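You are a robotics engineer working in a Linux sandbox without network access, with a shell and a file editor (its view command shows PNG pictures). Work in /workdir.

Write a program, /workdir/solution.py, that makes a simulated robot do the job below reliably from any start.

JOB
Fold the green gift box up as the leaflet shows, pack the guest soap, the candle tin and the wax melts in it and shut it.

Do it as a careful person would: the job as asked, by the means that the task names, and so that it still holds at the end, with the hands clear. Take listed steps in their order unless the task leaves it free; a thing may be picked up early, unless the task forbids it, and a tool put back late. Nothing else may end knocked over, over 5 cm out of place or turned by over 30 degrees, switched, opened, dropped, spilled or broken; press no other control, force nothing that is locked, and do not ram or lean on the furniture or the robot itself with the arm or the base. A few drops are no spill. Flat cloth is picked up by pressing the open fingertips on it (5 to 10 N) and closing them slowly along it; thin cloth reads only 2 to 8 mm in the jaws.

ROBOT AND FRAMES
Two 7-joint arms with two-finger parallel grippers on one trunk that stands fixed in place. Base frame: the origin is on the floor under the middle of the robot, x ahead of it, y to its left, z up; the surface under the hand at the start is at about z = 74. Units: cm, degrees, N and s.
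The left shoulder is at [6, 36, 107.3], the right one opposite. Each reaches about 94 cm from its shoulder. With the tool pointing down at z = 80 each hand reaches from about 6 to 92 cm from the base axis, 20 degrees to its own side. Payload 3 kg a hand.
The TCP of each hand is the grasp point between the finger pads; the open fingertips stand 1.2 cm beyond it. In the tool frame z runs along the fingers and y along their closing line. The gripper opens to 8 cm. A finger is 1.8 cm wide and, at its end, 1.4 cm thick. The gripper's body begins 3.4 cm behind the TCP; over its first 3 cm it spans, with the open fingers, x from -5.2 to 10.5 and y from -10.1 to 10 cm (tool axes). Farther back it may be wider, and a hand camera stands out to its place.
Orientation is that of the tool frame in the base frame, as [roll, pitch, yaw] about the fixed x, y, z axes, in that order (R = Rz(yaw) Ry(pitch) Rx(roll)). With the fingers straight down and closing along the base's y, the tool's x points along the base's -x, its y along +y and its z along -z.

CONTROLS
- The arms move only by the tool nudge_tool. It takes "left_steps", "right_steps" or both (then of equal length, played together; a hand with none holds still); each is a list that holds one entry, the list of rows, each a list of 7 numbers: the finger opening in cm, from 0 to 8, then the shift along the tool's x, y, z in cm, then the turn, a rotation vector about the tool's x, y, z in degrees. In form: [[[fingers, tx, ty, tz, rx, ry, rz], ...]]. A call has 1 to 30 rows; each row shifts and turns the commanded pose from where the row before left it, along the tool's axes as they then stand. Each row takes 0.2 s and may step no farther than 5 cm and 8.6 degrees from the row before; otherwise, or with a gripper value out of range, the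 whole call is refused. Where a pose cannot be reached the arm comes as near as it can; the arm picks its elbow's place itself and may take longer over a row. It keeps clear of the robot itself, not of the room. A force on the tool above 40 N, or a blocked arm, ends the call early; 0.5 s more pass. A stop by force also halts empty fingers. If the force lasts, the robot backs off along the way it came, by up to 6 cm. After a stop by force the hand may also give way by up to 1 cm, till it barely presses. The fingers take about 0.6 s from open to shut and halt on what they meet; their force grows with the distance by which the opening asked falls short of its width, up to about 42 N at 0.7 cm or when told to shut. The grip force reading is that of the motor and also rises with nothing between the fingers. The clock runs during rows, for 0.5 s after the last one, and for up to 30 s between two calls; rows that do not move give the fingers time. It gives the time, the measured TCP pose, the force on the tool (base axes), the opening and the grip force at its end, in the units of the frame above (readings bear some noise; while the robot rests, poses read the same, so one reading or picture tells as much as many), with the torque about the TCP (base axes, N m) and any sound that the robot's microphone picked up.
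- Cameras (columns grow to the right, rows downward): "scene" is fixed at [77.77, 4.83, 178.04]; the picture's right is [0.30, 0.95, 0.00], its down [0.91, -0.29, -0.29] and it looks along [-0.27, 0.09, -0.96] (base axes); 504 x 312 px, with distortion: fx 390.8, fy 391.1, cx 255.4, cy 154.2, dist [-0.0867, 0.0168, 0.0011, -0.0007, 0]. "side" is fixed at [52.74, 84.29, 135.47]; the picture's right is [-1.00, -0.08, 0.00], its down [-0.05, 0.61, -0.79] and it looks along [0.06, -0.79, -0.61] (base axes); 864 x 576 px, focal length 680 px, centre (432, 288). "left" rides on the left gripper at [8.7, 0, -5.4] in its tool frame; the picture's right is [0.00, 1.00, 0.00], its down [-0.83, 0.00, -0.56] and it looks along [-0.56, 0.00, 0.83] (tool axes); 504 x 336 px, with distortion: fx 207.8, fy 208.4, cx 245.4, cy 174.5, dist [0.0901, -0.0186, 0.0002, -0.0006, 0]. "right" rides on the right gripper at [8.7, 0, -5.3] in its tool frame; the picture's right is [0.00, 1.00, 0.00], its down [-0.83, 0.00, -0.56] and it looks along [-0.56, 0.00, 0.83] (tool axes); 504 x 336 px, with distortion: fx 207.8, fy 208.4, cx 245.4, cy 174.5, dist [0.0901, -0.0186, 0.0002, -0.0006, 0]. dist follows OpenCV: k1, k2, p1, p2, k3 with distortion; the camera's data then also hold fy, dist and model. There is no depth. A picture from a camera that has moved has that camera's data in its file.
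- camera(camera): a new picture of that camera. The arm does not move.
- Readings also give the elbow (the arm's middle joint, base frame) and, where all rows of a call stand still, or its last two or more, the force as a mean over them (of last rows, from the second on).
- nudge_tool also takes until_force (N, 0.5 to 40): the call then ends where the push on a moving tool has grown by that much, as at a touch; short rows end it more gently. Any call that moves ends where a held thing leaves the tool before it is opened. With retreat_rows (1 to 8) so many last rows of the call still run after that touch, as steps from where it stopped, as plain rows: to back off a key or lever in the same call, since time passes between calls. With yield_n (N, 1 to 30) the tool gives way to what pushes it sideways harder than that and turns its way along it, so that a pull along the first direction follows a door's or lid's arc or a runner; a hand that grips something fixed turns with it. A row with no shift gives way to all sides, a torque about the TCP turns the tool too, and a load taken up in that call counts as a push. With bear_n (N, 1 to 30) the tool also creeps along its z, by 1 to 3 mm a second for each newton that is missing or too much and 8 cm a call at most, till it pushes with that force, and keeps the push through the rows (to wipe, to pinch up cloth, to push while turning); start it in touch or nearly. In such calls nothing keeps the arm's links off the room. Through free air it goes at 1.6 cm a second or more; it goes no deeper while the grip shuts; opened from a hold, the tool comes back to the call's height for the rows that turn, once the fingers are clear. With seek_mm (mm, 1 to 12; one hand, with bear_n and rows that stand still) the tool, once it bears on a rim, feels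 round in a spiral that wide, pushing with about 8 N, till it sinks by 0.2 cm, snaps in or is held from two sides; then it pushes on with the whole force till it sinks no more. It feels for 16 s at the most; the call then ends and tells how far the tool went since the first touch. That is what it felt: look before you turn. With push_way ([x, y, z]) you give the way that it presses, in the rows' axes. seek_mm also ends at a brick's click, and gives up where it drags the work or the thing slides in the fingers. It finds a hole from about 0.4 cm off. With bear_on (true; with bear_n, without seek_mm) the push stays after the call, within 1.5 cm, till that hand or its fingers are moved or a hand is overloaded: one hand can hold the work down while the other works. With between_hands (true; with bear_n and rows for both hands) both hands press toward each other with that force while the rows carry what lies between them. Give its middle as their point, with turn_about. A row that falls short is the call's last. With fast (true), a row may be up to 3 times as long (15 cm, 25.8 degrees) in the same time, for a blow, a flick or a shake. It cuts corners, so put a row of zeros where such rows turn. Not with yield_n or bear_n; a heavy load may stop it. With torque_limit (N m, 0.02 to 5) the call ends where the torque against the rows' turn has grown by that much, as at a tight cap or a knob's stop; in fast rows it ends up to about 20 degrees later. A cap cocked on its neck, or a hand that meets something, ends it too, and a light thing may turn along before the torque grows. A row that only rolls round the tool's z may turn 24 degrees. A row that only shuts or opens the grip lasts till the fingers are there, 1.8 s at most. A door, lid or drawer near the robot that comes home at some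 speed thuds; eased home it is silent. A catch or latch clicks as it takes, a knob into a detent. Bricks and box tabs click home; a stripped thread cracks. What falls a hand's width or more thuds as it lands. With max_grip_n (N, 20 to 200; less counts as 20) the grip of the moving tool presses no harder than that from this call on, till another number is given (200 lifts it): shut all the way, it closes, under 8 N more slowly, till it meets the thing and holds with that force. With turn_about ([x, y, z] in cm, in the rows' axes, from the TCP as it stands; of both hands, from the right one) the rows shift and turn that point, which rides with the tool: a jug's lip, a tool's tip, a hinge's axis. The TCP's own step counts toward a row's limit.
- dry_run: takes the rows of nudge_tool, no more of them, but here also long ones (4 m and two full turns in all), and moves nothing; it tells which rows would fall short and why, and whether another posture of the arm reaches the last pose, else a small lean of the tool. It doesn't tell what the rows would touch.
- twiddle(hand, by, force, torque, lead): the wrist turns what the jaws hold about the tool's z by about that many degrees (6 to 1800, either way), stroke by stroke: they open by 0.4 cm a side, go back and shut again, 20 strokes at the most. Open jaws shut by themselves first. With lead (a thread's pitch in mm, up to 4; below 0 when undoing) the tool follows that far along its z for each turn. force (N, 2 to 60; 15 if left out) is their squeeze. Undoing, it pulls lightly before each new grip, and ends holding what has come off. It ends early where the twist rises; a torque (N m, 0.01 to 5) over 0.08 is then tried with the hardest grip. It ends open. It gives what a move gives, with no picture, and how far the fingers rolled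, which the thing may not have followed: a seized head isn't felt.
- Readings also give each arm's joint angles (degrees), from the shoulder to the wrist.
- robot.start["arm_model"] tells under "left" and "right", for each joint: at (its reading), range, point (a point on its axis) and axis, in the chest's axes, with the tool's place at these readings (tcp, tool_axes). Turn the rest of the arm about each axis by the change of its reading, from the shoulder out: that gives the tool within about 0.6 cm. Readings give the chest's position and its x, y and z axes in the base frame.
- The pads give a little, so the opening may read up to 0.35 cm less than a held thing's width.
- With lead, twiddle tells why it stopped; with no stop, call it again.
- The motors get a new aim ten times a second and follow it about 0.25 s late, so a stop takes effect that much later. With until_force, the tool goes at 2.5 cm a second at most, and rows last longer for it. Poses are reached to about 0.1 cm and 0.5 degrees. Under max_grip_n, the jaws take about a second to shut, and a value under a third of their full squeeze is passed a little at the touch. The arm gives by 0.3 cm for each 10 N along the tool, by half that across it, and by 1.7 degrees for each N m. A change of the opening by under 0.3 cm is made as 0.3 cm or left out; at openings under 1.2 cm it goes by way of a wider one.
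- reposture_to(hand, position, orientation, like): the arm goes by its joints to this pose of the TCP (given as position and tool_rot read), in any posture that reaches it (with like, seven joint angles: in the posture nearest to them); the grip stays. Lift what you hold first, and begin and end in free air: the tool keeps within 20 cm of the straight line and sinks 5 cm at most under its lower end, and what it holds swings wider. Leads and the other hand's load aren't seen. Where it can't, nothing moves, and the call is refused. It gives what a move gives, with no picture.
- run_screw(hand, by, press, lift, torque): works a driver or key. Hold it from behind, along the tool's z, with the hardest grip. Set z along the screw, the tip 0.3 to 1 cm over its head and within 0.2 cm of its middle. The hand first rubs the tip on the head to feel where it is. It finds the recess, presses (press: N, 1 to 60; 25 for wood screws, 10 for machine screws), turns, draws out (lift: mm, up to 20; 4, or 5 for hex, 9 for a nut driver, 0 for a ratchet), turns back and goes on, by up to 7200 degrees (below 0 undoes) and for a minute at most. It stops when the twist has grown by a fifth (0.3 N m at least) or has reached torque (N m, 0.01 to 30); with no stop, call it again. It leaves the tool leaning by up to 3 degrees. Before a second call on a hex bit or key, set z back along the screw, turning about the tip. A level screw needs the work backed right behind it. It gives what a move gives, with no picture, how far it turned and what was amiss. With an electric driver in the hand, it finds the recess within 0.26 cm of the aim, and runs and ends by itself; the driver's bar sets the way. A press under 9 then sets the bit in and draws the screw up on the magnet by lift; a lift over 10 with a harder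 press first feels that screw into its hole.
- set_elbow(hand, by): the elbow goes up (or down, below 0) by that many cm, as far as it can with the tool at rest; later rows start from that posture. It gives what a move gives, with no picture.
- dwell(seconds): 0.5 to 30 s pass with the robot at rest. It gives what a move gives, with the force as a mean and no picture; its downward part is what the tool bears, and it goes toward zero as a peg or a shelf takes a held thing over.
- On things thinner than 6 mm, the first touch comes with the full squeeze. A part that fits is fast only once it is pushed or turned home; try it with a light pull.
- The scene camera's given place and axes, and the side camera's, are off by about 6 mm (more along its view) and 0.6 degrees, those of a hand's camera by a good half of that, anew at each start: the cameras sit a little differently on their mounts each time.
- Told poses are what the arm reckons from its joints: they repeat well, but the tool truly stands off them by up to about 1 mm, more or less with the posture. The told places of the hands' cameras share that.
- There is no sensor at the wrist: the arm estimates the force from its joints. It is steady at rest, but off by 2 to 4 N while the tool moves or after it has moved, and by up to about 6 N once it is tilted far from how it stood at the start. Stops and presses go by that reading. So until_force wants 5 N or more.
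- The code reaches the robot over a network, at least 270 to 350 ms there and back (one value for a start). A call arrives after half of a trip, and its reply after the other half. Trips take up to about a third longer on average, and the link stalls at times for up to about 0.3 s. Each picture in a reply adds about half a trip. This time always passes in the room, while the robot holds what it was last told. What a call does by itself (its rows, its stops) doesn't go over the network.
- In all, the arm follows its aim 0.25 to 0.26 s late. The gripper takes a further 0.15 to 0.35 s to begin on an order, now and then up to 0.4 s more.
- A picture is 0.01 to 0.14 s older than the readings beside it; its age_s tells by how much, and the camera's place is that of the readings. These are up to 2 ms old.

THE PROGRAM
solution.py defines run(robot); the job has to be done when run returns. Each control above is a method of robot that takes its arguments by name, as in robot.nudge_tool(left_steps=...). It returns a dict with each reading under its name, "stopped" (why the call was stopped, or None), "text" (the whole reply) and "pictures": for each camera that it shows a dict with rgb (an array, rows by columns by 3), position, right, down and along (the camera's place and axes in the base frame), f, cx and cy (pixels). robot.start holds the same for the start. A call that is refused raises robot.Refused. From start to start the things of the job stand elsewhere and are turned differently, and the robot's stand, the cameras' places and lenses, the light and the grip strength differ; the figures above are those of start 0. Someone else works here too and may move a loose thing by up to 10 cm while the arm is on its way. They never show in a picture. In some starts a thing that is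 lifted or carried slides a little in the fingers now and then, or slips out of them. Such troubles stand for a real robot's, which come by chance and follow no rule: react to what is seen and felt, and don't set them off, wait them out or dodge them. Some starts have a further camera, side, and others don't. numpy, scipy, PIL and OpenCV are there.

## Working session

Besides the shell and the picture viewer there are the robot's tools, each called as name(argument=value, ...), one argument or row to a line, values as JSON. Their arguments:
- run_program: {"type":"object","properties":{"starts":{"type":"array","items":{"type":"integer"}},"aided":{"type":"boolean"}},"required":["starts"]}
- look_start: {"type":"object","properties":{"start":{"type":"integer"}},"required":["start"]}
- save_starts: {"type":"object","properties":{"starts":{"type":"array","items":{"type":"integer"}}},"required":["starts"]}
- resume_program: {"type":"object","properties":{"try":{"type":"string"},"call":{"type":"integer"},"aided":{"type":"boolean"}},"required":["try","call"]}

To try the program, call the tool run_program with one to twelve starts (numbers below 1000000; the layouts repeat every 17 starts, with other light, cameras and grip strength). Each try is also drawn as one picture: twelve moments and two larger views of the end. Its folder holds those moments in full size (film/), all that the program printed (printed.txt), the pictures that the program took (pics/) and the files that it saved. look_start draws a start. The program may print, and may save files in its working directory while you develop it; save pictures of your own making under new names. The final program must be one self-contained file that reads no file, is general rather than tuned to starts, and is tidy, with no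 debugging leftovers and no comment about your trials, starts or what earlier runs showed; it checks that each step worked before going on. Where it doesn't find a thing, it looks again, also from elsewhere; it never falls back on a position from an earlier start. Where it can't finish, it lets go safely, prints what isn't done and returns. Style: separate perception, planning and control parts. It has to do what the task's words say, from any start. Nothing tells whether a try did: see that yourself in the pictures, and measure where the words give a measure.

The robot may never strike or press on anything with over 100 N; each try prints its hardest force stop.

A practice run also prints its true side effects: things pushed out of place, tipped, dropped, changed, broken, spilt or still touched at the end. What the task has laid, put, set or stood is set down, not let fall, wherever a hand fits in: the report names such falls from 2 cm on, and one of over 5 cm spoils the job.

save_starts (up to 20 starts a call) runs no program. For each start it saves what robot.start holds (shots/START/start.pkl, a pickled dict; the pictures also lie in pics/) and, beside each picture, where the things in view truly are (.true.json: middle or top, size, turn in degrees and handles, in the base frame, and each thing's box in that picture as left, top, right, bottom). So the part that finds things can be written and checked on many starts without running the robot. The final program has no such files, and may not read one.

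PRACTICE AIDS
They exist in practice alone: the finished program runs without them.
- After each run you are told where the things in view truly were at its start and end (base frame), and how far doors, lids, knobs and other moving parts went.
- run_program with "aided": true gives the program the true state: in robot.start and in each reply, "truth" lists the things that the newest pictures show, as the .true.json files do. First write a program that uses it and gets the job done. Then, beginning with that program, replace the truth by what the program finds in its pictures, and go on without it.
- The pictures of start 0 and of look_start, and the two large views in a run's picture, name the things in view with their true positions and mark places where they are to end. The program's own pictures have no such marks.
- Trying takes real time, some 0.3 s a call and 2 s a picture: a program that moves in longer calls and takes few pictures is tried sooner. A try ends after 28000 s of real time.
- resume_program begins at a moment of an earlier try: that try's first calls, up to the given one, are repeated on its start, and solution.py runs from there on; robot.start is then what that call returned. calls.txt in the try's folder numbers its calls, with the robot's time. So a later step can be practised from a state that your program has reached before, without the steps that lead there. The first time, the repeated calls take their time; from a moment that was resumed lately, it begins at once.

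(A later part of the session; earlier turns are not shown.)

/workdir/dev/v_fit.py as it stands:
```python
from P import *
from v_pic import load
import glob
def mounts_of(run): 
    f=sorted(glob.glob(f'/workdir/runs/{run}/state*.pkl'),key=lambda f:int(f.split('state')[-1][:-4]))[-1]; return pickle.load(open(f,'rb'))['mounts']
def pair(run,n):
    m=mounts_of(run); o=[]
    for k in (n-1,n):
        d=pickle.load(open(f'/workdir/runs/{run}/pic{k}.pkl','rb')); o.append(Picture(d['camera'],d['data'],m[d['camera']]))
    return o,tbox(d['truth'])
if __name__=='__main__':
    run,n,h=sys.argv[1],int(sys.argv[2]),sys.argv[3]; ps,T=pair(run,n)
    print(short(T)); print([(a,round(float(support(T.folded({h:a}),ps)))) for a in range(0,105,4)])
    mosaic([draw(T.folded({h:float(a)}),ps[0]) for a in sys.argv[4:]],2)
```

```bash
cd /workdir && cat src/6_job.py src/dev_log.py
```

```text
# ---------------------------------------------------------------------------------------------
# The job: looking
# ---------------------------------------------------------------------------------------------

def looking(tilt):
    """Fingers tilted toward the robot, so that the camera looks more nearly straight down."""
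    return tool_axes([-sin(tilt), 0, -cos(tilt)], -U)


class Eyes:
    """Brings the cameras to where they see well and keeps the scene up to date."""

    def __init__(self, arms, scene):
        self.arms, self.scene = arms, scene
        self.mounts, self.calibrated = {hand: np.zeros(6) for hand in HANDS}, False

    def take(self, *cameras):
        return [Picture(camera, self.arms.picture(camera), self.mounts.get(camera, np.zeros(6))) for camera in cameras]

    def survey(self, first_pictures):
        """Find the blank, the table's edge and the leaflet's stand."""
        scene, cameras = self.scene, ('scene', *HANDS)
        pictures = [Picture(camera, first_pictures[camera]) for camera in cameras]
        for view in [None, (45, 20), (60, 34), (40, 34)]:
            if view:
                self.arms.stand({hand: [Frame(view[0], side * view[1], 0).pose((0, 0, 36), lengthwise(), OPEN)]
                                 for hand, side in HANDS.items()})
                pictures = self.take(*cameras)
            box = fit_box(find_box(Box(60, 5, 0), pictures, 28, range(-180, 180, 6), 2), pictures, (2, 1, 0.6))
            if np.mean(agreement(box, pictures, 1)) > 0.3:
                scene.box = box
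                scene.table_edge = scene.table_edge or find_table_edge(pictures, box)
                scene.leaflet = scene.leaflet or find_leaflet(pictures, box)
                if scene.table_edge and scene.leaflet:
                    return
        raise Unfinished('the box, the leaflet or the edge of the table cannot be seen')

    def calibrate(self):
        """Measure how the hands' cameras sit, from two views of the flat blank by each."""
        pictures = self.look()
        frame = self.facing(self.scene.box)
        self.arms.move({hand: [frame.pose((2 * side, 11 + 19 * side, 20), crosswise(hand), OPEN)]
                        for hand, side in HANDS.items()})
        pictures, mounts = pictures + self.take(*HANDS), dict(self.mounts)
        box = fit_box(self.scene.box, pictures, (2, 1, 0.5, 0.3), mounts)
        log('calibrated %.2f' % np.mean(agreement(box, pictures)), mounts)  #D
        if np.mean(agreement(box, pictures)) < 0.8:
            raise Setback('the two views of the blank disagree')
        self.mounts, self.calibrated, self.scene.box = mounts, True, box

    @staticmethod
    def facing(box):
        """The box's frame, as far as the hands can turn with it."""
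        return Frame(*box.origin[:2], np.clip(wrapped(box.yaw), -30, 30))

    def look(self, expected=None):
        """Stand back and see how the box and the items round it lie, given how the box should be."""
        scene = self.scene
        guesses = [expected, scene.box] if expected else [scene.box]
        hinges = [hinge for hinge in PANELS if hinge in guesses[0].angles
                  and (hinge == 'back wall' or guesses[0][hinge] != scene.box[hinge])]
        u, z, axes = (5, 23, looking(20)) if guesses[0].angles else (-2, 20, looking(10))
        left = (u, 22, 29) if guesses[0]['lid'] > 60 else (u, 37, 27) if guesses[0]['back wall'] > 10 else (u, 22, z)
        for shift in [(0, 0), (4, 2), (-4, -2)]:
            frame = self.facing(guesses[0]).offset(*shift)
            stand_back(self.arms, frame, {'left': frame.pose(left, axes, OPEN),
                                          'right': frame.pose((u, -12, z), axes, OPEN)})
            pictures = self.take(*HANDS)
            box = follow_box(guesses, pictures, hinges)
            seen(box, pictures)  #D
            if np.mean(agreement(box, pictures, 0.4 if self.calibrated else 1)) > 0.65:
                scene.move_box(box)
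                self.note_items(pictures[1], [name for name in ITEMS if box['lid'] < 20 or not scene.inside(name)])
                return pictures
            found = find_box(box, pictures + self.take('scene'), 24, range(-60, 61, 6), 2)
            guesses = [guess.at(*found.origin[:2], found.yaw) for guess in guesses]
            hinges = [hinge for hinge in PANELS if shows(hinge, guesses[0].angles.get(hinge, 0))]
        raise Unfinished('the box cannot be made out')

    def note_items(self, picture, names):
        """Take note of where a picture shows these items; forget one that it should show and doesn't."""
        items = self.scene.items
        sightings = find_items(picture, self.scene.table_edge, self.scene.box, items)
        for name in names:
            if name in sightings:
                items[name] = sightings[name]
            elif name in items and in_view(picture, name, items[name]):
                del items[name]
        seen_items(self.scene, sightings)  #D

    def glance(self, *names):
        """Look with the right hand, from where it is, at these items and at those outside the box."""
        self.note_items(*self.take('right'), [name for name in ITEMS if name in names or not self.scene.inside(name)])

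    def search_items(self):
        """Look over the right hand's side of the table until every item has been seen."""
        scene, near = self.scene, self.scene.table_edge + 17
        for x, y, tilt in [(near, -22, 10), (66, -26, 0), (near, -36, 10), (58, -12, 0)]:
            if len(scene.items) < len(ITEMS):
                cross_over(self.arms, Frame(x, y, 0).pose((0, 0, 0), looking(tilt), OPEN))
                self.glance()


# ---------------------------------------------------------------------------------------------
# The job: its steps
# ---------------------------------------------------------------------------------------------

# rests: the angles that the hinges spring back to; leeway: how far from the work place the box may lie
Fold = namedtuple('Fold', 'what rests slack action leeway', defaults=[4.5])


def pair(panel, angle):
    return dict.fromkeys(both(panel), angle)


BEFORE_LOCKING = [
    Fold('break the creases of the wings', pair('wing', 18), 1,
         lambda arms, box, again: scoop(arms, over_wings(arms, box), 24 + 2 * again)),
    Fold('break the creases of the sides', pair('side', 18), 1,
         lambda arms, box, again: scoop(arms, over_sides(arms, box), 24 + 2 * again)),
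    Fold('stand the sides up', pair('side', 78), 10,
         lambda arms, box, again: fold_sides(arms, box, 148 + 2 * again, 68)),
    Fold('turn the back ears in', pair('back ear', 88), 16,
         lambda arms, box, again: fold_ears(arms, box, 'left', 'back ear', 72)),
    Fold('turn the front ears in', pair('front ear', 88), 16,
         lambda arms, box, again: fold_ears(arms, box, 'right', 'front ear', 72)),
    Fold('break the creases of the flap and the inner wall', {'flap': 19, 'inner wall': 9}, 1,
         lambda arms, box, again: scoop(arms, ends(arms, box), 24 + 2 * again)),
    Fold('crease the front wall', {'front wall': 39}, 19,
         lambda arms, box, again: raise_front(arms, box))]

AFTER_LOCKING = [
    Fold('raise the back wall', {'back wall': 28}, 12,
         lambda arms, box, again: raise_back(arms, box)),
    Fold('fold the wings in', pair('wing', 90), 5,
         lambda arms, box, again: fold_wings(arms, box, 164 + 2 * again, 85), 2.5),
    Fold('fold the flap in', {'flap': 60}, 1,
         lambda arms, box, again: fold_flap(arms, box))]


class Job:
    """Does the steps in turn, and repeats each until the cameras show that it has worked."""

    def __init__(self, robot):
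        self.robot, self.arms, self.scene = robot, Arms(robot), Scene()
        self.eyes = Eyes(self.arms, self.scene)
        self.shoulder = self.arms.linkage['right'].points[0]
        self.lid_felt_home = False

    def do(self):
        self.prepare()
        self.fold()
        self.pack()
        self.shut()

    def not_done(self):
        scene = self.scene
        steps = [('fold the box', scene.box and scene.box.locked and scene.box['flap'] >= 60),
                 *(('pack the ' + name, scene.packed(name)) for name in ITEMS),
                 ('shut the box', self.is_shut())]
        return [step for step, done in steps if not done]

    def attempt(self, action):
        """Tells whether an action ran to its end; if it didn't, the hands have let go."""
        try:
            action()
            return True
        except (Setback, self.robot.Refused) as setback:
            print('Setback: %s' % setback)
            log('SETBACK ' + str(setback)[:100])  #D
            let_go(self.arms)
            return False

    def repeat(self, what, done, action, expected=lambda: None, tries=3, passable=None):
        """Act and look, until the step is done; expected gives the box as the action should leave it."""
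        for again in range(tries):
            if done():
                return
            stage(self, what, again)  #D
            self.attempt(lambda: action(again))
            if not self.attempt(lambda: self.eyes.look(expected())):
                self.eyes.look(expected())
        if not (passable or done)():
            raise Unfinished('could not ' + what)

    def prepare(self):
        eyes = self.eyes
        eyes.survey(self.robot.start['pictures'])
        self.repeat('measure how the cameras sit', lambda: eyes.calibrated, lambda _: eyes.calibrate())

    def bring_within_reach(self):
        """Slide the blank to where both hands can work on it."""
        scene, place = self.scene, work_place(self.scene)

        def slide(_):
            self.clear(lambda: lane(scene.box, place))
            (shift_box if scene.box.locked else drag)(self.arms, scene.box, place)

        self.repeat('bring the blank within reach', lambda: lies_at(scene.box, place), slide,
                    lambda: scene.box.at(*place.origin[:2], place.yaw), tries=5, passable=lambda: workable(scene, 4.5))

    def make(self, fold):
        """Make a fold. A hinge that the cameras cannot judge counts as folded once the hands have felt it."""
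        scene, rests = self.scene, fold.rests
        shown = {hinge: angle for hinge, angle in rests.items() if shows(hinge, angle)}

        def action(again):
            if not (scene.box.angles and workable(scene, fold.leeway)):
                self.bring_within_reach()
            self.clear(lambda: lane(scene.box, scene.box))
            fold.action(self.arms, scene.box, again)
            scene.box = scene.box.folded({hinge: angle for hinge, angle in rests.items() if hinge not in shown})

        self.repeat(fold.what, lambda: all(scene.box[hinge] >= rests[hinge] - fold.slack for hinge in rests), action,
                    lambda: scene.box.folded(shown) if shown else None)

    def fold(self):
        arms, scene = self.arms, self.scene
        for fold in BEFORE_LOCKING:
            self.make(fold)
        self.repeat('lock the front wall', lambda: scene.box.locked, lambda _: lock_front(arms, scene.box),
                    lambda: scene.box.with_tabs_in() if arms.clicks >= TABS else
                    scene.box.folded({'front wall': 88, 'inner wall': 88, **pair('side', 88)}), tries=5)
        for fold in AFTER_LOCKING:
            self.make(fold)

    def pack(self):
        self.repeat('pack the box', lambda: all(map(self.scene.packed, ITEMS)), lambda _: self.pack_next(), tries=12)

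    def shut(self):
        scene = self.scene

        def action(_):
            self.lid_felt_home = False
            self.lid_felt_home = (press_again if self.lid_within(20) else shut_lid)(self.arms, scene.box)

        self.repeat('shut the lid', self.is_shut, action,
                    lambda: scene.box.folded({'back wall': 88, 'lid': 92, 'flap': 88}), tries=4)

    def lid_within(self, angle):
        return self.scene.box['back wall'] + self.scene.box['lid'] > 180 - angle

    def is_shut(self):
        """The last few degrees are felt, for they hardly change the box's outline."""
        return self.lid_felt_home and self.lid_within(12)

    def clear(self, ground):
        """Move aside the items that lie on some ground, which is given as a function."""
        scene = self.scene

        def park_all(_):
            self.eyes.search_items()
            for name in sorted(in_the_way(scene, ground()), key=self.room, reverse=True):
                if name in scene.items:
                    self.park(name, ground())

        self.repeat('find the items and clear them out of the way',
                    lambda: len(scene.items) == len(ITEMS) and not in_the_way(scene, ground()), park_all, tries=5)

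    def room(self, name):
        return plan_grasp(self.scene, name, self.shoulder)[1]

    def park(self, name, keep_clear):
        self.move_item(name, lambda grasp: plan_parking(self.scene, grasp, keep_clear))

    def pack_next(self):
        """Put the next item in the box, or first move it or its neighbour to where it can be taken."""
        scene = self.scene
        self.eyes.search_items()
        name = min((name for name in ITEMS if not scene.packed(name)), key=lambda name: name not in scene.items)
        if name not in scene.items:
            raise Setback('the %s is nowhere to be seen' % name)
        frame, keep_clear = scene.items[name], [Block(scene.box, 12, 16, 9)]
        beside = [other for other, at in scene.items.items()
                  if other != name and at.distance(frame) < 10 and not scene.inside(other)]
        if lean_to_reach(frame, self.shoulder):
            self.park(name, keep_clear)
        elif beside and self.room(name) < 0.4:
            self.park(max(beside + [name], key=self.room), keep_clear)
        else:
            self.move_item(name, lambda grasp: plan_packing(scene, grasp))

    def move_item(self, name, plan_target):
        arms, scene = self.arms, self.scene
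        grasp = self.close_in(name)
        target = plan_target(grasp)
        if target is None:
            raise Setback('there is no room for the %s' % name)
        route = plan_route(scene, grasp, target)
        floor, new_floor = (scene.box.floor_under(hold.spot) for hold in (grasp, target))
        pick(arms, grasp, floor)
        del scene.items[name]
        try:
            carry(arms, name, route)
            put(arms, target, new_floor)
        except Setback:
            if holds(arms, name):
                aim = arms.aim['right']
                carry(arms, name, [shifted(aim, (route[-1].p[2] - aim.p[2]) * UP), *route[::-1]])
                put(arms, grasp, floor)
            raise
        scene.items[name] = target.spot

    def close_in(self, name):
        """Come down over an item, looking at it on the way; returns the grasp for it."""
        scene = self.scene
        grasp, _ = plan_grasp(scene, name, self.shoulder)
        for last, z in zip((0, 16, 8, 8, 8), (16, 8, 8, 8, 8)):
            hover(self.arms, grasp, z)
            self.eyes.glance(name)
            if name not in scene.items:
                raise Setback('the %s is no longer there' % name)
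            before, (grasp, _) = grasp, plan_grasp(scene, name, self.shoulder, grasp.spot.yaw)
            if z == last and grasp.spot.distance(before.spot) < 1 and abs(grasp.spot.yaw - before.spot.yaw) < 16:
                hover(self.arms, grasp, z)
                return grasp
        raise Setback('the %s does not keep still' % name)


def run(robot):
    job = Job(robot)
    try:
        job.do()
        print('The box is folded, packed and shut.')
    except (Unfinished, Setback, robot.Refused) as trouble:
        print('Stopped: %s. Not done: %s.' % (trouble, ', '.join(job.not_done())))
        log('STOPPED %s' % trouble)  #D
        let_go(job.arms)


import builtins, pickle, time, traceback
np.set_printoptions(precision=2, suppress=True, linewidth=200)
_f=open('log.txt','w'); _q=open('q.txt','w'); TRUTH={}; DEV={'n':0,'arms':None,'job':None,'pics':[]}
NAMES={'right side':'far side','left side':'near side','lid flap':'flap','right lid wing':'far wing','left lid wing':'near wing','right front ear':'far front ear','left front ear':'near front ear','right back ear':'far back ear','left back ear':'near back ear'}
def _ab(k): return ''.join(w[0] for w in k.split()).upper().replace('FW','Fw' if k=='far wing' else 'FW').replace('NW','Nw')
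def _note(r):
    t=r.get('truth')
    if t:
        for x in (t['things'] if isinstance(t,dict) else t):
            k=x['name'].replace('green gift box ',''); TRUTH[NAMES.get(k,k)]=dict(x,n=DEV['n'])
def true_box():
    b=TRUTH['green gift box']; return Box(b['centre'][0],b['centre'][1],b['yaw'],{k:v['now'] for k,v in TRUTH.items() if 'now' in v and abs(v['now'])>2})
def say(*a): builtins.print(*a,file=_f,flush=True)
def _ang(d): return ' '.join('%s=%.0f'%(_ab(k),v) for k,v in sorted(d.items()) if abs(v)>0.4)
def log(tag,*more):
    a=DEV['arms']
    if 'green gift box' in TRUTH:
        B=true_box(); b=TRUTH['green gift box']
        tail=_ang({k:v['now'] for k,v in TRUTH.items() if 'now' in v and v['n']==DEV['n']})+f" {b['centre'][:2]} {b['yaw']} {b['tilt']}"
    else: B=DEV['job'].scene.box or Frame(0,0,0); tail=''
    say(tag,*more,*[f"{h[0]}{B.local(a.where(h))} F{np.round(B.R.T@a.force(h))} g{a.width(h):.1f}" for h in HANDS],tail,'#%d'%DEV['n'])
def seen(box,pics):
    t=''
    if 'green gift box' in TRUTH:
        T=true_box(); t='err %s %.1f '%((box.origin-T.origin)[:2],box.yaw-T.yaw)+_ang({k:box[k]-v['now'] for k,v in TRUTH.items() if 'now' in v and v['n']>=DEV['n']-2 and abs(box[k]-v['now'])>4})
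    say('SEEN %.2f'%np.mean(agreement(box,pics)),box.origin[:2],'%.1f'%box.yaw,'LOCKED'*box.locked,_ang(box.angles),t,'#%d'%DEV['n'])
def seen_items(scene,sightings):
    o=[]
    for n,f in scene.items.items():
        t=TRUTH.get(n); e='' if not t else ' e%.1f/%.0f'%(np.hypot(*(f.origin-t['centre'])[:2]),0 if ITEMS[n].round else wrapped(f.yaw-t['yaw'],180))
        o.append('%s%s%s %.0f%s'%(n[0],'*'*(n in sightings),scene.box.local(f.origin)[:2] if scene.inside(n) else f.origin[:2],f.yaw,e))
    say('ITEMS',*o,'#%d'%DEV['n'])
def stage(job,what,again):
    say('==',what,again,'#%d'%DEV['n'],'t=%.0f'%job.arms.readings['clock'])
    pickle.dump(dict(mounts=job.eyes.mounts,box=_box(job.scene.box),edge=job.scene.table_edge,leaflet=_fr(job.scene.leaflet),items={n:_fr(f) for n,f in job.scene.items.items()},clicks=job.arms.clicks,grips={h:p.grip for h,p in job.arms.aim.items()}),open('state%d.pkl'%DEV['n'],'wb'))
def _fr(f): return (*map(float,f.origin[:2]),f.yaw)
def _box(b): return (*_fr(b),{k:float(v) for k,v in b.angles.items()},b.locked)
class Spy:
    def __init__(s,robot):
        s._r=robot; s.start=dict(robot.start); s.Refused=robot.Refused; s.elbow=0
        if 'arm_model' not in s.start: s.start.update(MODEL)
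        _note(s.start)
    def __getattr__(s,name):
        def call(**k):
            r=getattr(s._r,name)(**k); DEV['n']+=1; old={n:TRUTH[n]['centre'] for n in (*ITEMS,'green gift box') if n in TRUTH}; _note(r)
            for n,c in old.items():
                d=np.array(TRUTH[n]['centre'])-c
                if np.linalg.norm(d)>2 and min(np.linalg.norm(DEV['arms'].where(h)-c) for h in HANDS)>9: say('MOVED',n,d,'#%d'%DEV['n'])
            if r.get('stopped') and 'as was asked' not in r['stopped']: say('STOP',r['stopped'][:200],'#%d'%DEV['n'])
            if r.get('heard'): say('HEARD',r['heard'],'#%d'%DEV['n'])
            e=r.get('right_elbow')
            if e: _q.write('%d %s %s %s\n'%(DEV['n'],name,*['%s e%s p%s'%(np.round(r[h+'_joint angles']).astype(int).tolist(),np.round(r[h+'_elbow']).astype(int).tolist(),np.round(r[h+'_position']).astype(int).tolist()) for h in HANDS])); _q.flush()
            if e and e[1]<-40 and e[1]<s.elbow-2: say('ELBOW',e,'#%d'%DEV['n'])
            if e: s.elbow=e[1]
            if name=='camera': pickle.dump(dict(camera=k['camera'],data=r['pictures'][k['camera']],truth={k:dict(v) for k,v in TRUTH.items()}),open('pic%d.pkl'%DEV['n'],'wb'))
            return r
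        return call
_nud=Arms._nudge
def _n(s,paths,options):
    st=_nud(s,paths,options)
    for h in paths:
        if np.linalg.norm(s.pose(h).p-s.aim[h].p)>0.8 and np.linalg.norm(s.force(h))<8: say('OFF',h,s.pose(h).p-s.aim[h].p,np.array(s.joints(h)).round(),'#%d'%DEV['n'])
    if st and 'out of reach' in st: say('SHORT',st[:200],'#%d'%DEV['n'])
    return st
Arms._nudge=_n
_job=Job.__init__
def _j(s,robot):
    _job(s,robot); DEV['job']=s; DEV['arms']=s.arms
    STATE=STATES[min(STATES,key=lambda t:abs(t-robot.start['clock']))] if STATES and robot.start['clock']>1 else None
    if STATE:
        c=s.scene; c.box=Box(*STATE['box']); c.table_edge=STATE['edge']; c.leaflet=Frame(*STATE['leaflet']); c.items={n:Frame(*f) for n,f in STATE['items'].items()}
        s.eyes.mounts={h:np.array(m) for h,m in STATE['mounts'].items()}; s.eyes.calibrated=STATE['cal']; s.arms.clicks=STATE['clicks']; s.eyes.survey=lambda *a:None
        for h,g in STATE['grips'].items(): s.arms.aim[h]=s.arms.aim[h]._replace(grip=g)
Job.__init__=_j
_run=run
def run(robot):
    t=time.time()
    try: _run(Spy(robot))
    except Exception: say(traceback.format_exc()); raise
    log('END t=%.0f real=%.0f'%(DEV['arms'].readings['clock'],time.time()-t))
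MODEL={'arm_model': {'left': {'at': [26.3, 17.86, 4.78, 101.19, -1.69, 60.98, 31.65], 'range': [[-164.0, 164.0], [-99.0, 99.0], [-164.0, 164.0], [6.0, 174.0], [-164.0, 164.0], [-33.0, 179.0], [-209.0, 119.0]], 'point': [[6.0, 36.0, 0.0], [6.0, 36.0, 0.0], [14.69, 31.71, 30.08], [21.4, 27.62, 27.56], [53.52, 8.1, 16.16], [53.52, 8.1, 16.16], [61.02, 3.48, 5.47]], 'axis': [[0.0, 0.0, -1.0], [0.443, 0.8965, 0.0], [-0.2749, 0.1359, -0.9518], [0.5126, 0.8583, -0.0256], [-0.7446, 0.4591, 0.4846], [0.5249, 0.8511, 0.0002], [-0.0007, 0.0002, 1.0]], 'slides': [False, False, False, False, False, False, False], 'tcp': [61.02, 3.48, -4.53], 'tool_axes': [[-1.0, 0.0003, -0.0007], [0.0003, 1.0, -0.0002], [0.0007, -0.0002, -1.0]]}, 'right': {'at': [-18.23, -11.81, 0.48, 142.41, 0.11, 49.37, -17.89], 'range': [[-164.0, 164.0], [-99.0, 99.0], [-164.0, 164.0], [6.0, 174.0], [-164.0, 164.0], [-33.0, 179.0], [-209.0, 119.0]], 'point': [[6.0, -36.0, 0.0], [6.0, -36.0, 0.0], [-0.15, -33.98, 30.93], [7.55, -36.44, 32.62], [40.42, -47.0, 13.9], [40.42, -47.0, 13.9], [48.8, -49.7, 3.21]], 'axis': [[0.0, 0.0, 1.0], [0.3128, 0.9498, 0.0], [-0.1945, 0.064, 0.9788], [0.3051, 0.9523, -0.0017], [0.7228, -0.2327, -0.6507], [0.3062, 0.952, -0.0003], [0.0006, -0.0005, -1.0]], 'slides': [False, False, False, False, False, False, False], 'tcp': [48.81, -49.71, -6.79], 'tool_axes': [[-1.0, -0.001, -0.0006], [-0.001, 1.0, -0.0005], [0.0006, -0.0005, -1.0]]}}, 'chest axes': [[1.0, 0.0, 0.0], [0.0, 1.0, 0.0], [0.0, 0.0, 1.0]], 'chest position': [0.0, -0.0, 107.32]}
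```

```bash
cd /workdir && cat dev/t_wing.py dev/ed.py dev/P.py; cat sum.sh al.sh; ls runs | tail -20; ls v | tail -20
```

```text
from v_fit import *
for run,n,prev in (('112_start13',45,(44.7,3.7,0.4,29)),('107_start3',47,(58.1,6.2,-0.3,31)),('109_start3',44,(58.2,6.6,0.1,28))):
    ps,T=pair(run,n); print(run,T.origin,T.yaw,short(T))
    g=Box(*prev[:3],{'back wall':prev[3],'far wing':90,'near wing':90,'flap':19,'far back ear':88,'near back ear':88},True)
    def sh(t,b): print(' ',t,(b.origin-T.origin)[:2],'%.1f'%(b.yaw-T.yaw),short(b),'%.2f %.0f'%(np.mean(agreement(b,ps)),support(b,ps)))
    b=find_box(g,ps,12,range(-20,21,5),1.5); sh('find',b)
    b=fit_box(b,ps,(1.5,0.8)); sh('fit',b)
    for h in ('back wall','far wing','near wing'): b=scan_hinge(b,ps,h,g[h])
    sh('scan',b); b=fit_box(b,ps,(0.6,0.3)); sh('fine',b)
    c=fit_box(b,ps,(1.0,0.6,0.3)); sh('again',c)
    t=fit_box(g.at(*T.origin[:2],T.yaw).folded({'back wall':23}),ps,(0.6,0.3)); sh('true',t)
    if n==45: mosaic([draw(b,p) for p in ps],1)
def edit(path, *pairs):
    path='/workdir/src/'+path; s=open(path).read()
    for a,b in zip(pairs[::2],pairs[1::2]):
        assert s.count(a)==1,(path,a,s.count(a))
        s=s.replace(a,b)
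    open(path,'w').write(s)
def between(path,a,b,new):
    path='/workdir/src/'+path; s=open(path).read(); i=s.index(a); j=s.index(b,i) if b else len(s)
    open(path,'w').write(s[:i]+new+s[j:])
import sys,time,pickle,json,glob; sys.path.insert(0,'/workdir/dev')
exec(open('/workdir/src/0_head.py').read()+open('/workdir/src/1_perception.py').read())
from mos import mosaic,label
from itemmos import truth
np.set_printoptions(precision=2,suppress=True,linewidth=200)
NAMES={'right side':'far side','left side':'near side','lid flap':'flap','right lid wing':'far wing','left lid wing':'near wing','right front ear':'far front ear','left front ear':'near front ear','right back ear':'far back ear','left back ear':'near back ear'}
def tbox(t):
    b=t['green gift box']; return Box(*b['centre'][:2],b['yaw'],{NAMES.get(k,k):v['now'] for k,v in t.items() if 'now' in v and abs(v['now'])>2})
def draw(box,p,reach=0.4,z=2):
    im=cv2.resize(np.ascontiguousarray(p.data['rgb'][:len(p.red)]),None,fx=z,fy=z,interpolation=cv2.INTER_CUBIC)
    _,_,pts,out=FINE.edges(box,p); o=edge_offsets(p,pts,out,reach)
    for q,d in zip(p.project(pts),o):
        if not np.isnan(d): cv2.circle(im,tuple(int(v) for v in (q+.5)*z),1,(255,0,0) if np.isinf(d) else (0,255,255) if abs(d)<.15 else (255,255,0),-1)
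    return im
def short(b): return ' '.join(''.join(w[0] for w in k.split()).upper()+'=%.0f'%v for k,v in sorted(b.angles.items()))
# sh sum.sh run starts...: retries, stops and agreement per run
r=$1; shift
for s in "$@"; do f=runs/${r}_start$s/log.txt; echo "## $s $(grep -E '^END' $f | cut -c1-22)"; grep -E "^(== .* [1-9][0-9]? #|MOVED|SETB|ELBOW|SHORT|REFUSED|STOPPED|Trace|[A-Za-z]*Error)" $f | sed -E 's/ l\[.*#/ #/; s/\(the readings.*#/#/' | cut -c1-130 | grep -v "pack the box [12] " ; grep -E "^SEEN" $f | awk '{printf "%s ",substr($2,3)}'; echo; done
# sh al.sh run [from-regex] [width]: the whole log, compact
d=$(ls -d /workdir/runs/$1*|head -1); sed -n "/${2:-.}/,\$p" $d/log.txt | sed -E 's/\. /,/g; s/  +/ /g; s/\[ /[/g; s/\.\]/]/g; s/ \]/]/g; s/ ([FN](BE|FE))=(8[4-9]|9[0-3])//g; s/ ([FN]S|FW|IW|WT)=(8[89]|9[01])//g; s/-0,/0,/g; s/([0-9]\.[0-9])[0-9]/\1/g' | cut -c1-${3:-200}
102_start3
102_start6
102_start7
102_start9
103_start100
103_start101
103_start102
103_start104
103_start106
103_start107
104_start13
104_start3
105_start3
106_start3
107_start3
108_start3
109_start3
110_start13
111_start13
112_start13
a.png
allscene.png
b.png
c.png
d.png
ortho.png
```

```bash
cd /workdir && sh al.sh 112 | head -120
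```

```text
== raise the back wall 0 #0 t=490
front held l[4.9 21.4 22.3] F[-1,-1, 1] g8.0 r[-0.0 -8.5 5.3] F[-2,-2,19] g7.9 Fw=18 [44.7, 3.6] 0.0 0 #5
flap tipped l[1.8 28.3 3.2] F[-1, 3, 2] g5.4 r[-0.0 -8.4 5.3] F[-4,-4,19] g7.9 Fw=18 F=76 Nw=17 [44.7, 3.4] 0.0 0 #8
flap between l[1.9 29.8 0.8] F[0,2,2] g1.3 r[-0.0 -8.4 5.3] F[-3,-4,20] g7.9 Fw=18 F=66 L=1 Nw=17 [44.7, 3.4] 0.0 0 #9
flap pinched l[1.8 30, 0.7] F[0,-5, 2] g0.3 r[-0.0 -8.6 5.3] F[-2,-2,19] g7.9 Fw=18 F=75 L=1 Nw=17 [44.7, 3.6] 0.0 0 #10
led (50, 35) 0.2 l[1.8 22.4 17.0] F[0,1,4] g0.3 r[-0.0 -8.6 5.3] F[-1,-2,20] g7.9 Fw=18 F=32 L=15 Nw=17 [44.7, 3.6] 0.0 1 #11
led (92, -4) 0.2 l[1.9 7.9 22.0] F[0, 1, 2] g0.3 r[-0.0 -8.6 5.3] F[-1,-2,20] g7.9 Fw=18 F=-6 L=10 Nw=17 [44.7, 3.6] 0.0 1 #12
led (30, 22) 0.2 l[1.8 27.3 11.2] F[-1,-3,-2] g0.3 r[-0.1 -8.6 5.3] F[-1,-1,20] g7.9 Fw=18 F=22 Nw=17 [44.8, 3.7] 0.0 0 #13
lid let go l[1.8 32.5 17.8] F[-3,0,-0] g5.0 r[-0.1 -8.6 5.3] F[1,-1,19] g7.9 F=18 [44.8, 3.7] 0.0 0 #14
OFF right [-0.0 0.1 -0.8] [42, -8, -12, 148, 61, 36,-111] #15
SEEN 0.9 [44.7 3.7] 0.4 LOCKED BW=29 Fw=18 F=19 Nw=18 err [-0.0 0.0] 0.4 #20
ITEMS w[70.5 -15.4] -6 e0.2/2 g*[43.4 -28.0] 124 e0.1/0 c[64.3 -24,] 90 e0.2/0 #20
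== fold the wings in 0 #20 t=542
MOVED green gift box [0, 0.8 3.5] #26
lid down l[7.7 30.2 25,] F[-2,-2, 0] g8.0 r[-10.4 22.9 0.8] F[1,-2, 1] g5.4 BW=25 Fw=18 F=18 L=-1 Nw=17 [44.8, 4.5] 0.0 23 #26
over wing l[9.9 26.2 3.3] F[-1,-2,-0] g5.4 r[-10.4 23.0 0.9] F[1,0,-1] g5.4 BW=25 Fw=18 F=18 L=-1 Nw=17 [44.8, 4.4] 0.0 23 #27
bent l[2.2 26.1 1.5] F[0,-1, 3] g5.4 r[-8.8 23.1 0.9] F[-3,0, 1] g5.4 BW=25 Fw=162 F=18 Nw=21 [44.5, 4.5] 1.0 25 #30
short 0.0 l[2.2 26.1 1.5] F[1,-1, 3] g5.4 r[-8.8 23.1 0.9] F[-3,-1, 1] g5.4 BW=25 Fw=162 F=18 Nw=21 [44.5, 4.5] 1.0 25 #31
bent l[4.9 26.3 0.9] F[0,-1, 0] g5.4 r[-2.1 23.2 1.6] F[-2,-1, 4] g5.4 BW=24 Fw=97 F=18 Nw=162 [45.7, 4.2] 2.0 24 #35
short 0.0 l[4.9 26.3 0.9] F[0,-1, 0] g5.4 r[-2.1 23.2 1.5] F[-1,0, 4] g5.4 BW=24 Fw=96 F=18 Nw=163 [45.7, 4.2] 2.0 24 #36
released l[7.8 26.5 3.0] F[-3,-3, 1] g5.4 r[-8.2 23.9 3.1] F[1,0,-1] g5.4 BW=24 Fw=90 F=18 L=-1 Nw=90 [45.6, 3.8] 2.0 16 #38
left off l[7.9 26.6 23.3] F[-1,-1, 1] g5.4 r[-8.2 24.0 3.1] F[1, 0,-1] g5.4 BW=24 Fw=90 F=18 L=-1 Nw=90 [45.6, 3.7] 2.0 14 #39
MOVED green gift box [0, -0.3 -2.1] #40
lid up l[7.9 26.9 23.3] F[-1,-1, 1] g5.4 r[-8.3 18.3 14.8] F[-1, 1, 1] g5.4 BW=24 Fw=90 F=18 L=-1 Nw=90 [45.6, 3.4] 2.0 0 #40
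SEEN 0.7 [45.5 4.2] 1.8 LOCKED BW=25 Fw=93 F=19 Nw=90 err [-0.0 0.8] -0.2 #45
ITEMS w[70.5 -15.4] -6 e0.2/2 g*[43.4 -28.0] 124 e0.1/0 c[64.3 -24,] 90 e0.2/0 #45
== fold the flap in 0 #45 t=610
front held l[5.2 37.1 26.9] F[-2,0, 0] g8.0 r[0.0 -7.6 5.8] F[-3,0,20] g7.9 BW=24 Fw=90 F=18 L=-1 [45.6, 3.4] 2.0 0 #51
at flap l[2.0 30.4 10.9] F[-1,-1,-2] g8.0 r[0.0 -7.6 5.8] F[-3, 0,20] g7.9 Fw=90 F=18 L=-1 Nw=90 [45.6, 3.4] 2.0 0 #52
flap between l[2.0 30.4 10.8] F[-2,-2,-2] g2.0 r[0.0 -7.6 5.8] F[-3,0,20] g7.9 Fw=90 F=18 L=-1 Nw=90 [45.6, 3.4] 2.0 0 #53
flap pinched l[2.0 30.4 10.8] F[-2,-3,-1] g0.2 r[0.0 -7.6 5.8] F[-3,0,20] g7.9 Fw=90 F=20 L=-1 Nw=90 [45.6, 3.4] 2.0 0 #54
led (22, 120) 0.2 l[2.0 26.7 9.5] F[-1,-5, 4] g0.2 r[0.0 -7.9 5.8] F[-2,-1,19] g7.9 BW=12 Fw=90 F=122 L=-0 Nw=90 [45.7, 3.7] 2.0 4 #55
led (28, 60) 0.2 l[2.0 28.1 12.4] F[0,1,2] g0.2 r[0.0 -7.7 5.8] F[0, 2,20] g7.9 Fw=90 F=64 L=-1 Nw=90 [45.6, 3.7] 2.0 1 #56
lid let go l[1.9 28.3 18.9] F[-2,0, 2] g5.1 r[-0.0 -7.7 5.8] F[-2, 2,21] g7.9 Fw=90 F=63 L=-1 Nw=90 [45.7, 3.7] 2.0 1 #57
OFF right [0.0 -0.0 -0.8] [38, -5, -9, 144, 61, 38,-112] #58
SEEN 0.9 [45.6 3.5] 2.1 LOCKED BW=22 Fw=90 F=60 Nw=90 err [0.0 0.1] 0.1 #62
ITEMS w[70.5 -15.4] -6 e0.2/2 g*[43.4 -28.0] 124 e0.1/0 c*[64.3 -24,] 90 e0.2/0 #62
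== pack the box 0 #62 t=654
ITEMS w[70.5 -15.4] -6 e0.2/2 g*[43.3 -28.0] 124 e0.0/0 c[64.3 -24,] 90 e0.2/0 #66
ITEMS w[70.5 -15.4] -6 e0.2/2 g*[43.3 -28.0] 124 e0.1/0 c[64.3 -24,] 90 e0.2/0 #68
ITEMS w[70.5 -15.4] -6 e0.2/2 g*[43.3 -28.0] 124 e0.1/0 c[64.3 -24,] 90 e0.2/0 #70
gripped l[5.0 37.7 26.9] F[0,0,1] g8.0 r[-3.3 -31.3 1,] F[0,-1, 1] g4.6 BW=22 Fw=90 F=63 L=-2 Nw=90 [45.6, 3.4] 2.0 0 #73
STOP stopped in row 1 (right hand): the held thing left the tool; the commanded pose is now the measured one #75
SETBACK stopped in row 1 (right hand): the held thing left the tool; the commanded pose is now the measured l[5.0 37.7 26.9] F[0,0, 2] g8.0 r[-3.2 -31.3 4.2] F[1,0,-0] g3.3 BW=22 Fw=90 F=63 L=-2 Nw=90
SEEN 0.9 [45.6 3.3] 2.1 LOCKED BW=21 Fw=89 F=60 Nw=91 err [0.0 -0.0] 0.1 #85
ITEMS w[70.5 -15.4] -6 e0.2/2 c*[64.3 -24,] 90 e0.2/0 g*[43.4 -28.0] 124 e0.1/0 #85
== pack the box 1 #85 t=696
ITEMS w[70.5 -15.4] -6 e0.2/2 c[64.3 -24,] 90 e0.2/0 g*[43.3 -28.0] 124 e0.1/0 #89
ITEMS w[70.5 -15.4] -6 e0.2/2 c[64.3 -24,] 90 e0.2/0 g*[43.3 -28.0] 124 e0.1/0 #91
ITEMS w[70.5 -15.4] -6 e0.2/2 c[64.3 -24,] 90 e0.2/0 g*[43.2 -28.0] 124 e0.1/0 #93
gripped l[5.0 37.1 26.9] F[-1, 0, 1] g8.0 r[-3.3 -31.4 0.9] F[-1,0, 2] g4.6 BW=22 Fw=90 F=63 L=-2 Nw=90 [45.6, 3.4] 2.0 0 #96
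STOP stopped in row 16 (right hand): the held thing left the tool; the commanded pose is now the measured one #98
SETBACK stopped in row 16 (right hand): the held thing left the tool; the commanded pose is now the measured l[4.9 37.1 26.9] F[0, 1,-1] g8.0 r[2.3 -15.4 4.2] F[0,-1, 0] g2.9 BW=22 Fw=90 F=63 L=-2 Nw=
SEEN 0.9 [45.6 3.2] 2.1 LOCKED BW=21 Fw=90 F=60 Nw=91 err [0.0 -0.1] 0.1 #106
ITEMS w[70.5 -15.4] -6 e0.2/2 c*[64.3 -24,] 90 e0.2/0 g*[47.1 -16.3] 92 e0.3/0 #106
== pack the box 2 #106 t=739
ITEMS w*[70.5 -15.4] -6 e0.2/2 c*[64.3 -24,] 90 e0.2/0 g*[47.0 -16.5] 92 e0.0/0 #110
ITEMS w[70.5 -15.4] -6 e0.2/2 c[64.3 -24,] 90 e0.2/0 g*[46.9 -16.4] 92 e0.1/0 #112
ITEMS w[70.5 -15.4] -6 e0.2/2 c[64.3 -24,] 90 e0.2/0 g*[47.0 -16.4] 92 e0.0/0 #114
gripped l[4.9 36.8 26.9] F[-2,0,-0] g8.0 r[0.6 -19.8 1.0] F[0, 0, 1] g4.6 Fw=90 F=63 L=-2 Nw=90 [45.6, 3.4] 2.0 0 #117
carried l[4.9 36.8 26.9] F[-1,-2,-0] g8.0 r[2.3 3.0 7.5] F[0,-1, 1] g4.6 BW=22 Fw=90 L=-2 Nw=90 [45.6, 3.4] 2.0 0 #120
down l[4.9 36.8 26.9] F[0,-1, 0] g8.0 r[2.3 3.0 1.3] F[0,0, 3] g4.6 BW=22 Fw=90 F=63 L=-2 [45.6, 3.4] 2.0 0 #121
SEEN 0.9 [45.6 3.3] 2.1 LOCKED BW=21 Fw=90 F=60 Nw=91 err [0.0 -0.0] 0.1 #128
ITEMS w[70.5 -15.4] -6 e0.2/2 c*[64.3 -24,] 90 e0.2/0 g*[2.3 3.1] 94 e0.2/2 #128
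== pack the box 3 #128 t=783
ITEMS w*[70.6 -15.4] -8 e0.2/0 c*[64.3 -23.9] 0 e0.2/0 g[2.3 3.1] 94 e0.2/2 #132
ITEMS w[70.6 -15.4] -8 e0.2/0 c*[64.3 -23.9] 0 e0.3/0 g[2.3 3.1] 94 e0.2/2 #134
ITEMS w[70.6 -15.4] -8 e0.2/0 c*[64.3 -23.9] 0 e0.3/0 g[2.3 3.1] 94 e0.2/2 #136
gripped l[4.9 36.8 26.9] F[0, 1, 2] g8.0 r[17.6 -27.9 0.9] F[0,0, 1] g5.1 BW=22 Fw=90 F=63 L=-2 Nw=90 [45.6, 3.4] 2.0 0 #139
carried l[4.9 36.8 26.9] F[-2, 0,-1] g8.0 r[-3.5 2.3 7.6] F[0,-1, 1] g5.1 BW=22 F=63 L=-2 Nw=90 [45.6, 3.4] 2.0 0 #143
down l[4.9 36.8 26.9] F[-1, 1, 0] g8.0 r[-3.6 2.3 1.2] F[-1, 0, 0] g5.1 BW=22 F=63 L=-2 Nw=90 [45.6, 3.4] 2.0 0 #144
SEEN 0.9 [45.6 3.2] 2.1 LOCKED BW=21 Fw=89 F=60 Nw=91 err [0.0 -0.1] 0.1 #151
ITEMS w[70.6 -15.4] -8 e0.2/0 g*[2.2 3.2] 92 e0.2/0 c*[-3.8 2.6] 2 e0.2/0 #151
== pack the box 4 #151 t=834
ITEMS w*[70.4 -15.5] -8 e0.2/0 g[2.2 3.2] 92 e0.2/0 c[-3.8 2.6] 2 e0.2/0 #155
ITEMS w*[70.4 -15.5] -8 e0.2/0 g[2.2 3.2] 92 e0.2/0 c[-3.8 2.6] 2 e0.2/0 #157
ITEMS w*[70.4 -15.5] -8 e0.2/0 g[2.2 3.2] 92 e0.2/0 c[-3.8 2.6] 2 e0.2/0 #159
gripped l[4.9 36.9 26.9] F[-1,-1, 0] g8.0 r[24.2 -19.8 0.9] F[0,-1, 0] g3.7 BW=22 Fw=90 F=63 L=-2 Nw=90 [45.6, 3.4] 2.0 0 #162
carried l[4.9 36.9 26.9] F[1,1,1] g8.0 r[-0.0 -3.9 7.5] F[-1,-1,-0] g3.7 BW=22 F=63 L=-2 [45.6, 3.4] 2.0 0 #165
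down l[4.9 36.9 26.9] F[-1, 1, 1] g8.0 r[-0.0 -4.0 1.2] F[-1,-1, 1] g3.7 BW=22 F=63 L=-2 [45.6, 3.4] 2.0 0 #166
SEEN 0.9 [45.6 3.3] 2.1 LOCKED BW=21 Fw=89 F=60 Nw=91 err [0.0 -0.0] 0.1 #173
ITEMS g*[2.3 3.2] 96 e0.2/4 c*[-3.7 2.4] 2 e0.1/0 w*[0.0 -3.9] 92 e0.2/0 #173
== shut the lid 0 #173 t=885
front held l[-0.0 28.6 6.5] F[-3, 0,-1] g8.0 r[-0.0 -8.4 5.4] F[-4,-2,19] g8.0 Fw=90 F=63 L=-1 Nw=90 [45.7, 3.3] 2.0 0 #181
lid 42 l[-0.0 3.4 11.6] F[-1, 1,-1] g7.1 r[-0.0 -8.4 5.4] F[-5,-3,20] g8.0 BW=90 Fw=90 F=63 L=41 Nw=90 [45.7, 3.3] 2.0 0 #183
pivoted l[-0.0 7.6 8.6] F[-3, 1, 1] g7.1 r[-0.0 -8.4 5.4] F[-3,-2,19] g8.0 BW=90 Fw=90 F=62 L=41 Nw=90 [45.7, 3.3] 2.0 0 #184
hold off l[-0.0 7.8 8.3] F[-3,-1, 0] g7.1 r[0, -15.0 9.6] F[0, 0,-1] g8.0 BW=90 Fw=90 F=62 L=41 Nw=90 [45.7, 3.2] 2.0 0 #186
lid 72 l[-0.0 6.1 5.6] F[-1,-1, 2] g7.1 r[0.0 -14.7 9.6] F[0,0,-1] g8.0 BW=90 Fw=90 F=62 L=70 Nw=90 [45.7, 2.9] 2.0 0 #187
tuck l[-0.0 6.1 5.6] F[-1,-1, 2] g7.1 r[0.0 -11.6 9.6] F[0,-1, 0] g8.0 BW=90 Fw=90 F=62 L=70 Nw=90 [45.7, 2.9] 2.0 0 #188
tuck l[-0.0 6.1 5.6] F[-1,0, 2] g7.1 r[0.0 -10.4 8.9] F[-1,-2, 1] g8.0 BW=90 Fw=90 F=62 L=70 Nw=90 [45.7, 2.9] 2.0 0 #189
tuck l[-0.0 6.0 5.6] F[-1,0, 1] g7.1 r[-0.0 -9.6 7.4] F[0,0, 1] g8.0 BW=90 Fw=90 F=70 L=71 Nw=90 [45.7, 3.0] 2.0 0 #190
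tuck l[-0.0 6.0 5.6] F[-1, 1, 1] g7.1 r[0, -8.4 6.9] F[1,-1,-1] g8.0 BW=86 Fw=90 F=86 L=76 Nw=90 [45.7, 3.0] 2.0 0 #191
tuck l[-0.0 5.9 5.6] F[-1, 2, 2] g7.1 r[0.0 -7.5 6.3] F[0,-3, 1] g8.0 BW=86 Fw=90 F=103 L=77 Nw=90 [45.7, 3.1] 2.0 0 #192
lid 79 l[0.0 5.7 5.1] F[-2, 1, 0] g7.1 r[0.1 -8.1 6.2] F[1,-3,-1] g8.0 BW=86 Fw=89 F=92 L=83 Nw=89 [45.6, 3.3] 2.0 0 #193
off l[0.0 5.6 5.1] F[-2, 0,-1] g7.1 r[0.1 -12.5 6.9] F[1, 0,-1] g8.0 BW=87 Fw=89 F=92 L=83 Nw=89 [45.6, 3.3] 2.0 0 #194
lid 85 l[-0.0 5.6 4.6] F[-1,-2, 2] g7.1 r[0, -12.4 6.9] F[1, 0,-0] g8.0 BW=87 Fw=89 F=90 L=88 Nw=89 [45.7, 3.2] 2.0 0 #195
lid 90 l[-0.0 5.6 4.5] F[-2,-1, 0] g7.1 r[0, -5.5 6.2] F[-1, 1, 2] g8.0 BW=87 Fw=89 F=88 L=91 Nw=89 [45.7, 3.2] 2.0 0 #197
pressed True l[-0.0 7.5 12.5] F[-2,0, 1] g7.1 r[0.0 -5.6 5.8] F[1,0, 2] g8.0 BW=88 Fw=89 F=87 L=93 Nw=89 [45.7, 3.2] 2.0 0 #199
SEEN 0.8 [45.6 3,] 2.1 LOCKED BW=81 FBE=82 Fw=97 F=72 L=94 NBE=69 Nw=179 err [-0.0 -0.2] 0.1 BW=-6 FBE=-8 Fw=7 F=-15 NBE=-20 Nw=90 #205
ITEMS g[2.3 3.2] 96 e0.2/4 c*[-3.7 2.4] 2 e0.1/0 w[0.0 -3.9] 92 e0.1/0 #205
END t=963 real=489 l[5.0 22.0 28.9] F[-1,0, 1] g8.0 r[4.9 -11.9 22.9] F[2,-1, 1] g8.0 BW=88 Fw=89 F=87 L=93 Nw=89 [45.7, 3.2] 2.0 0 #205
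```

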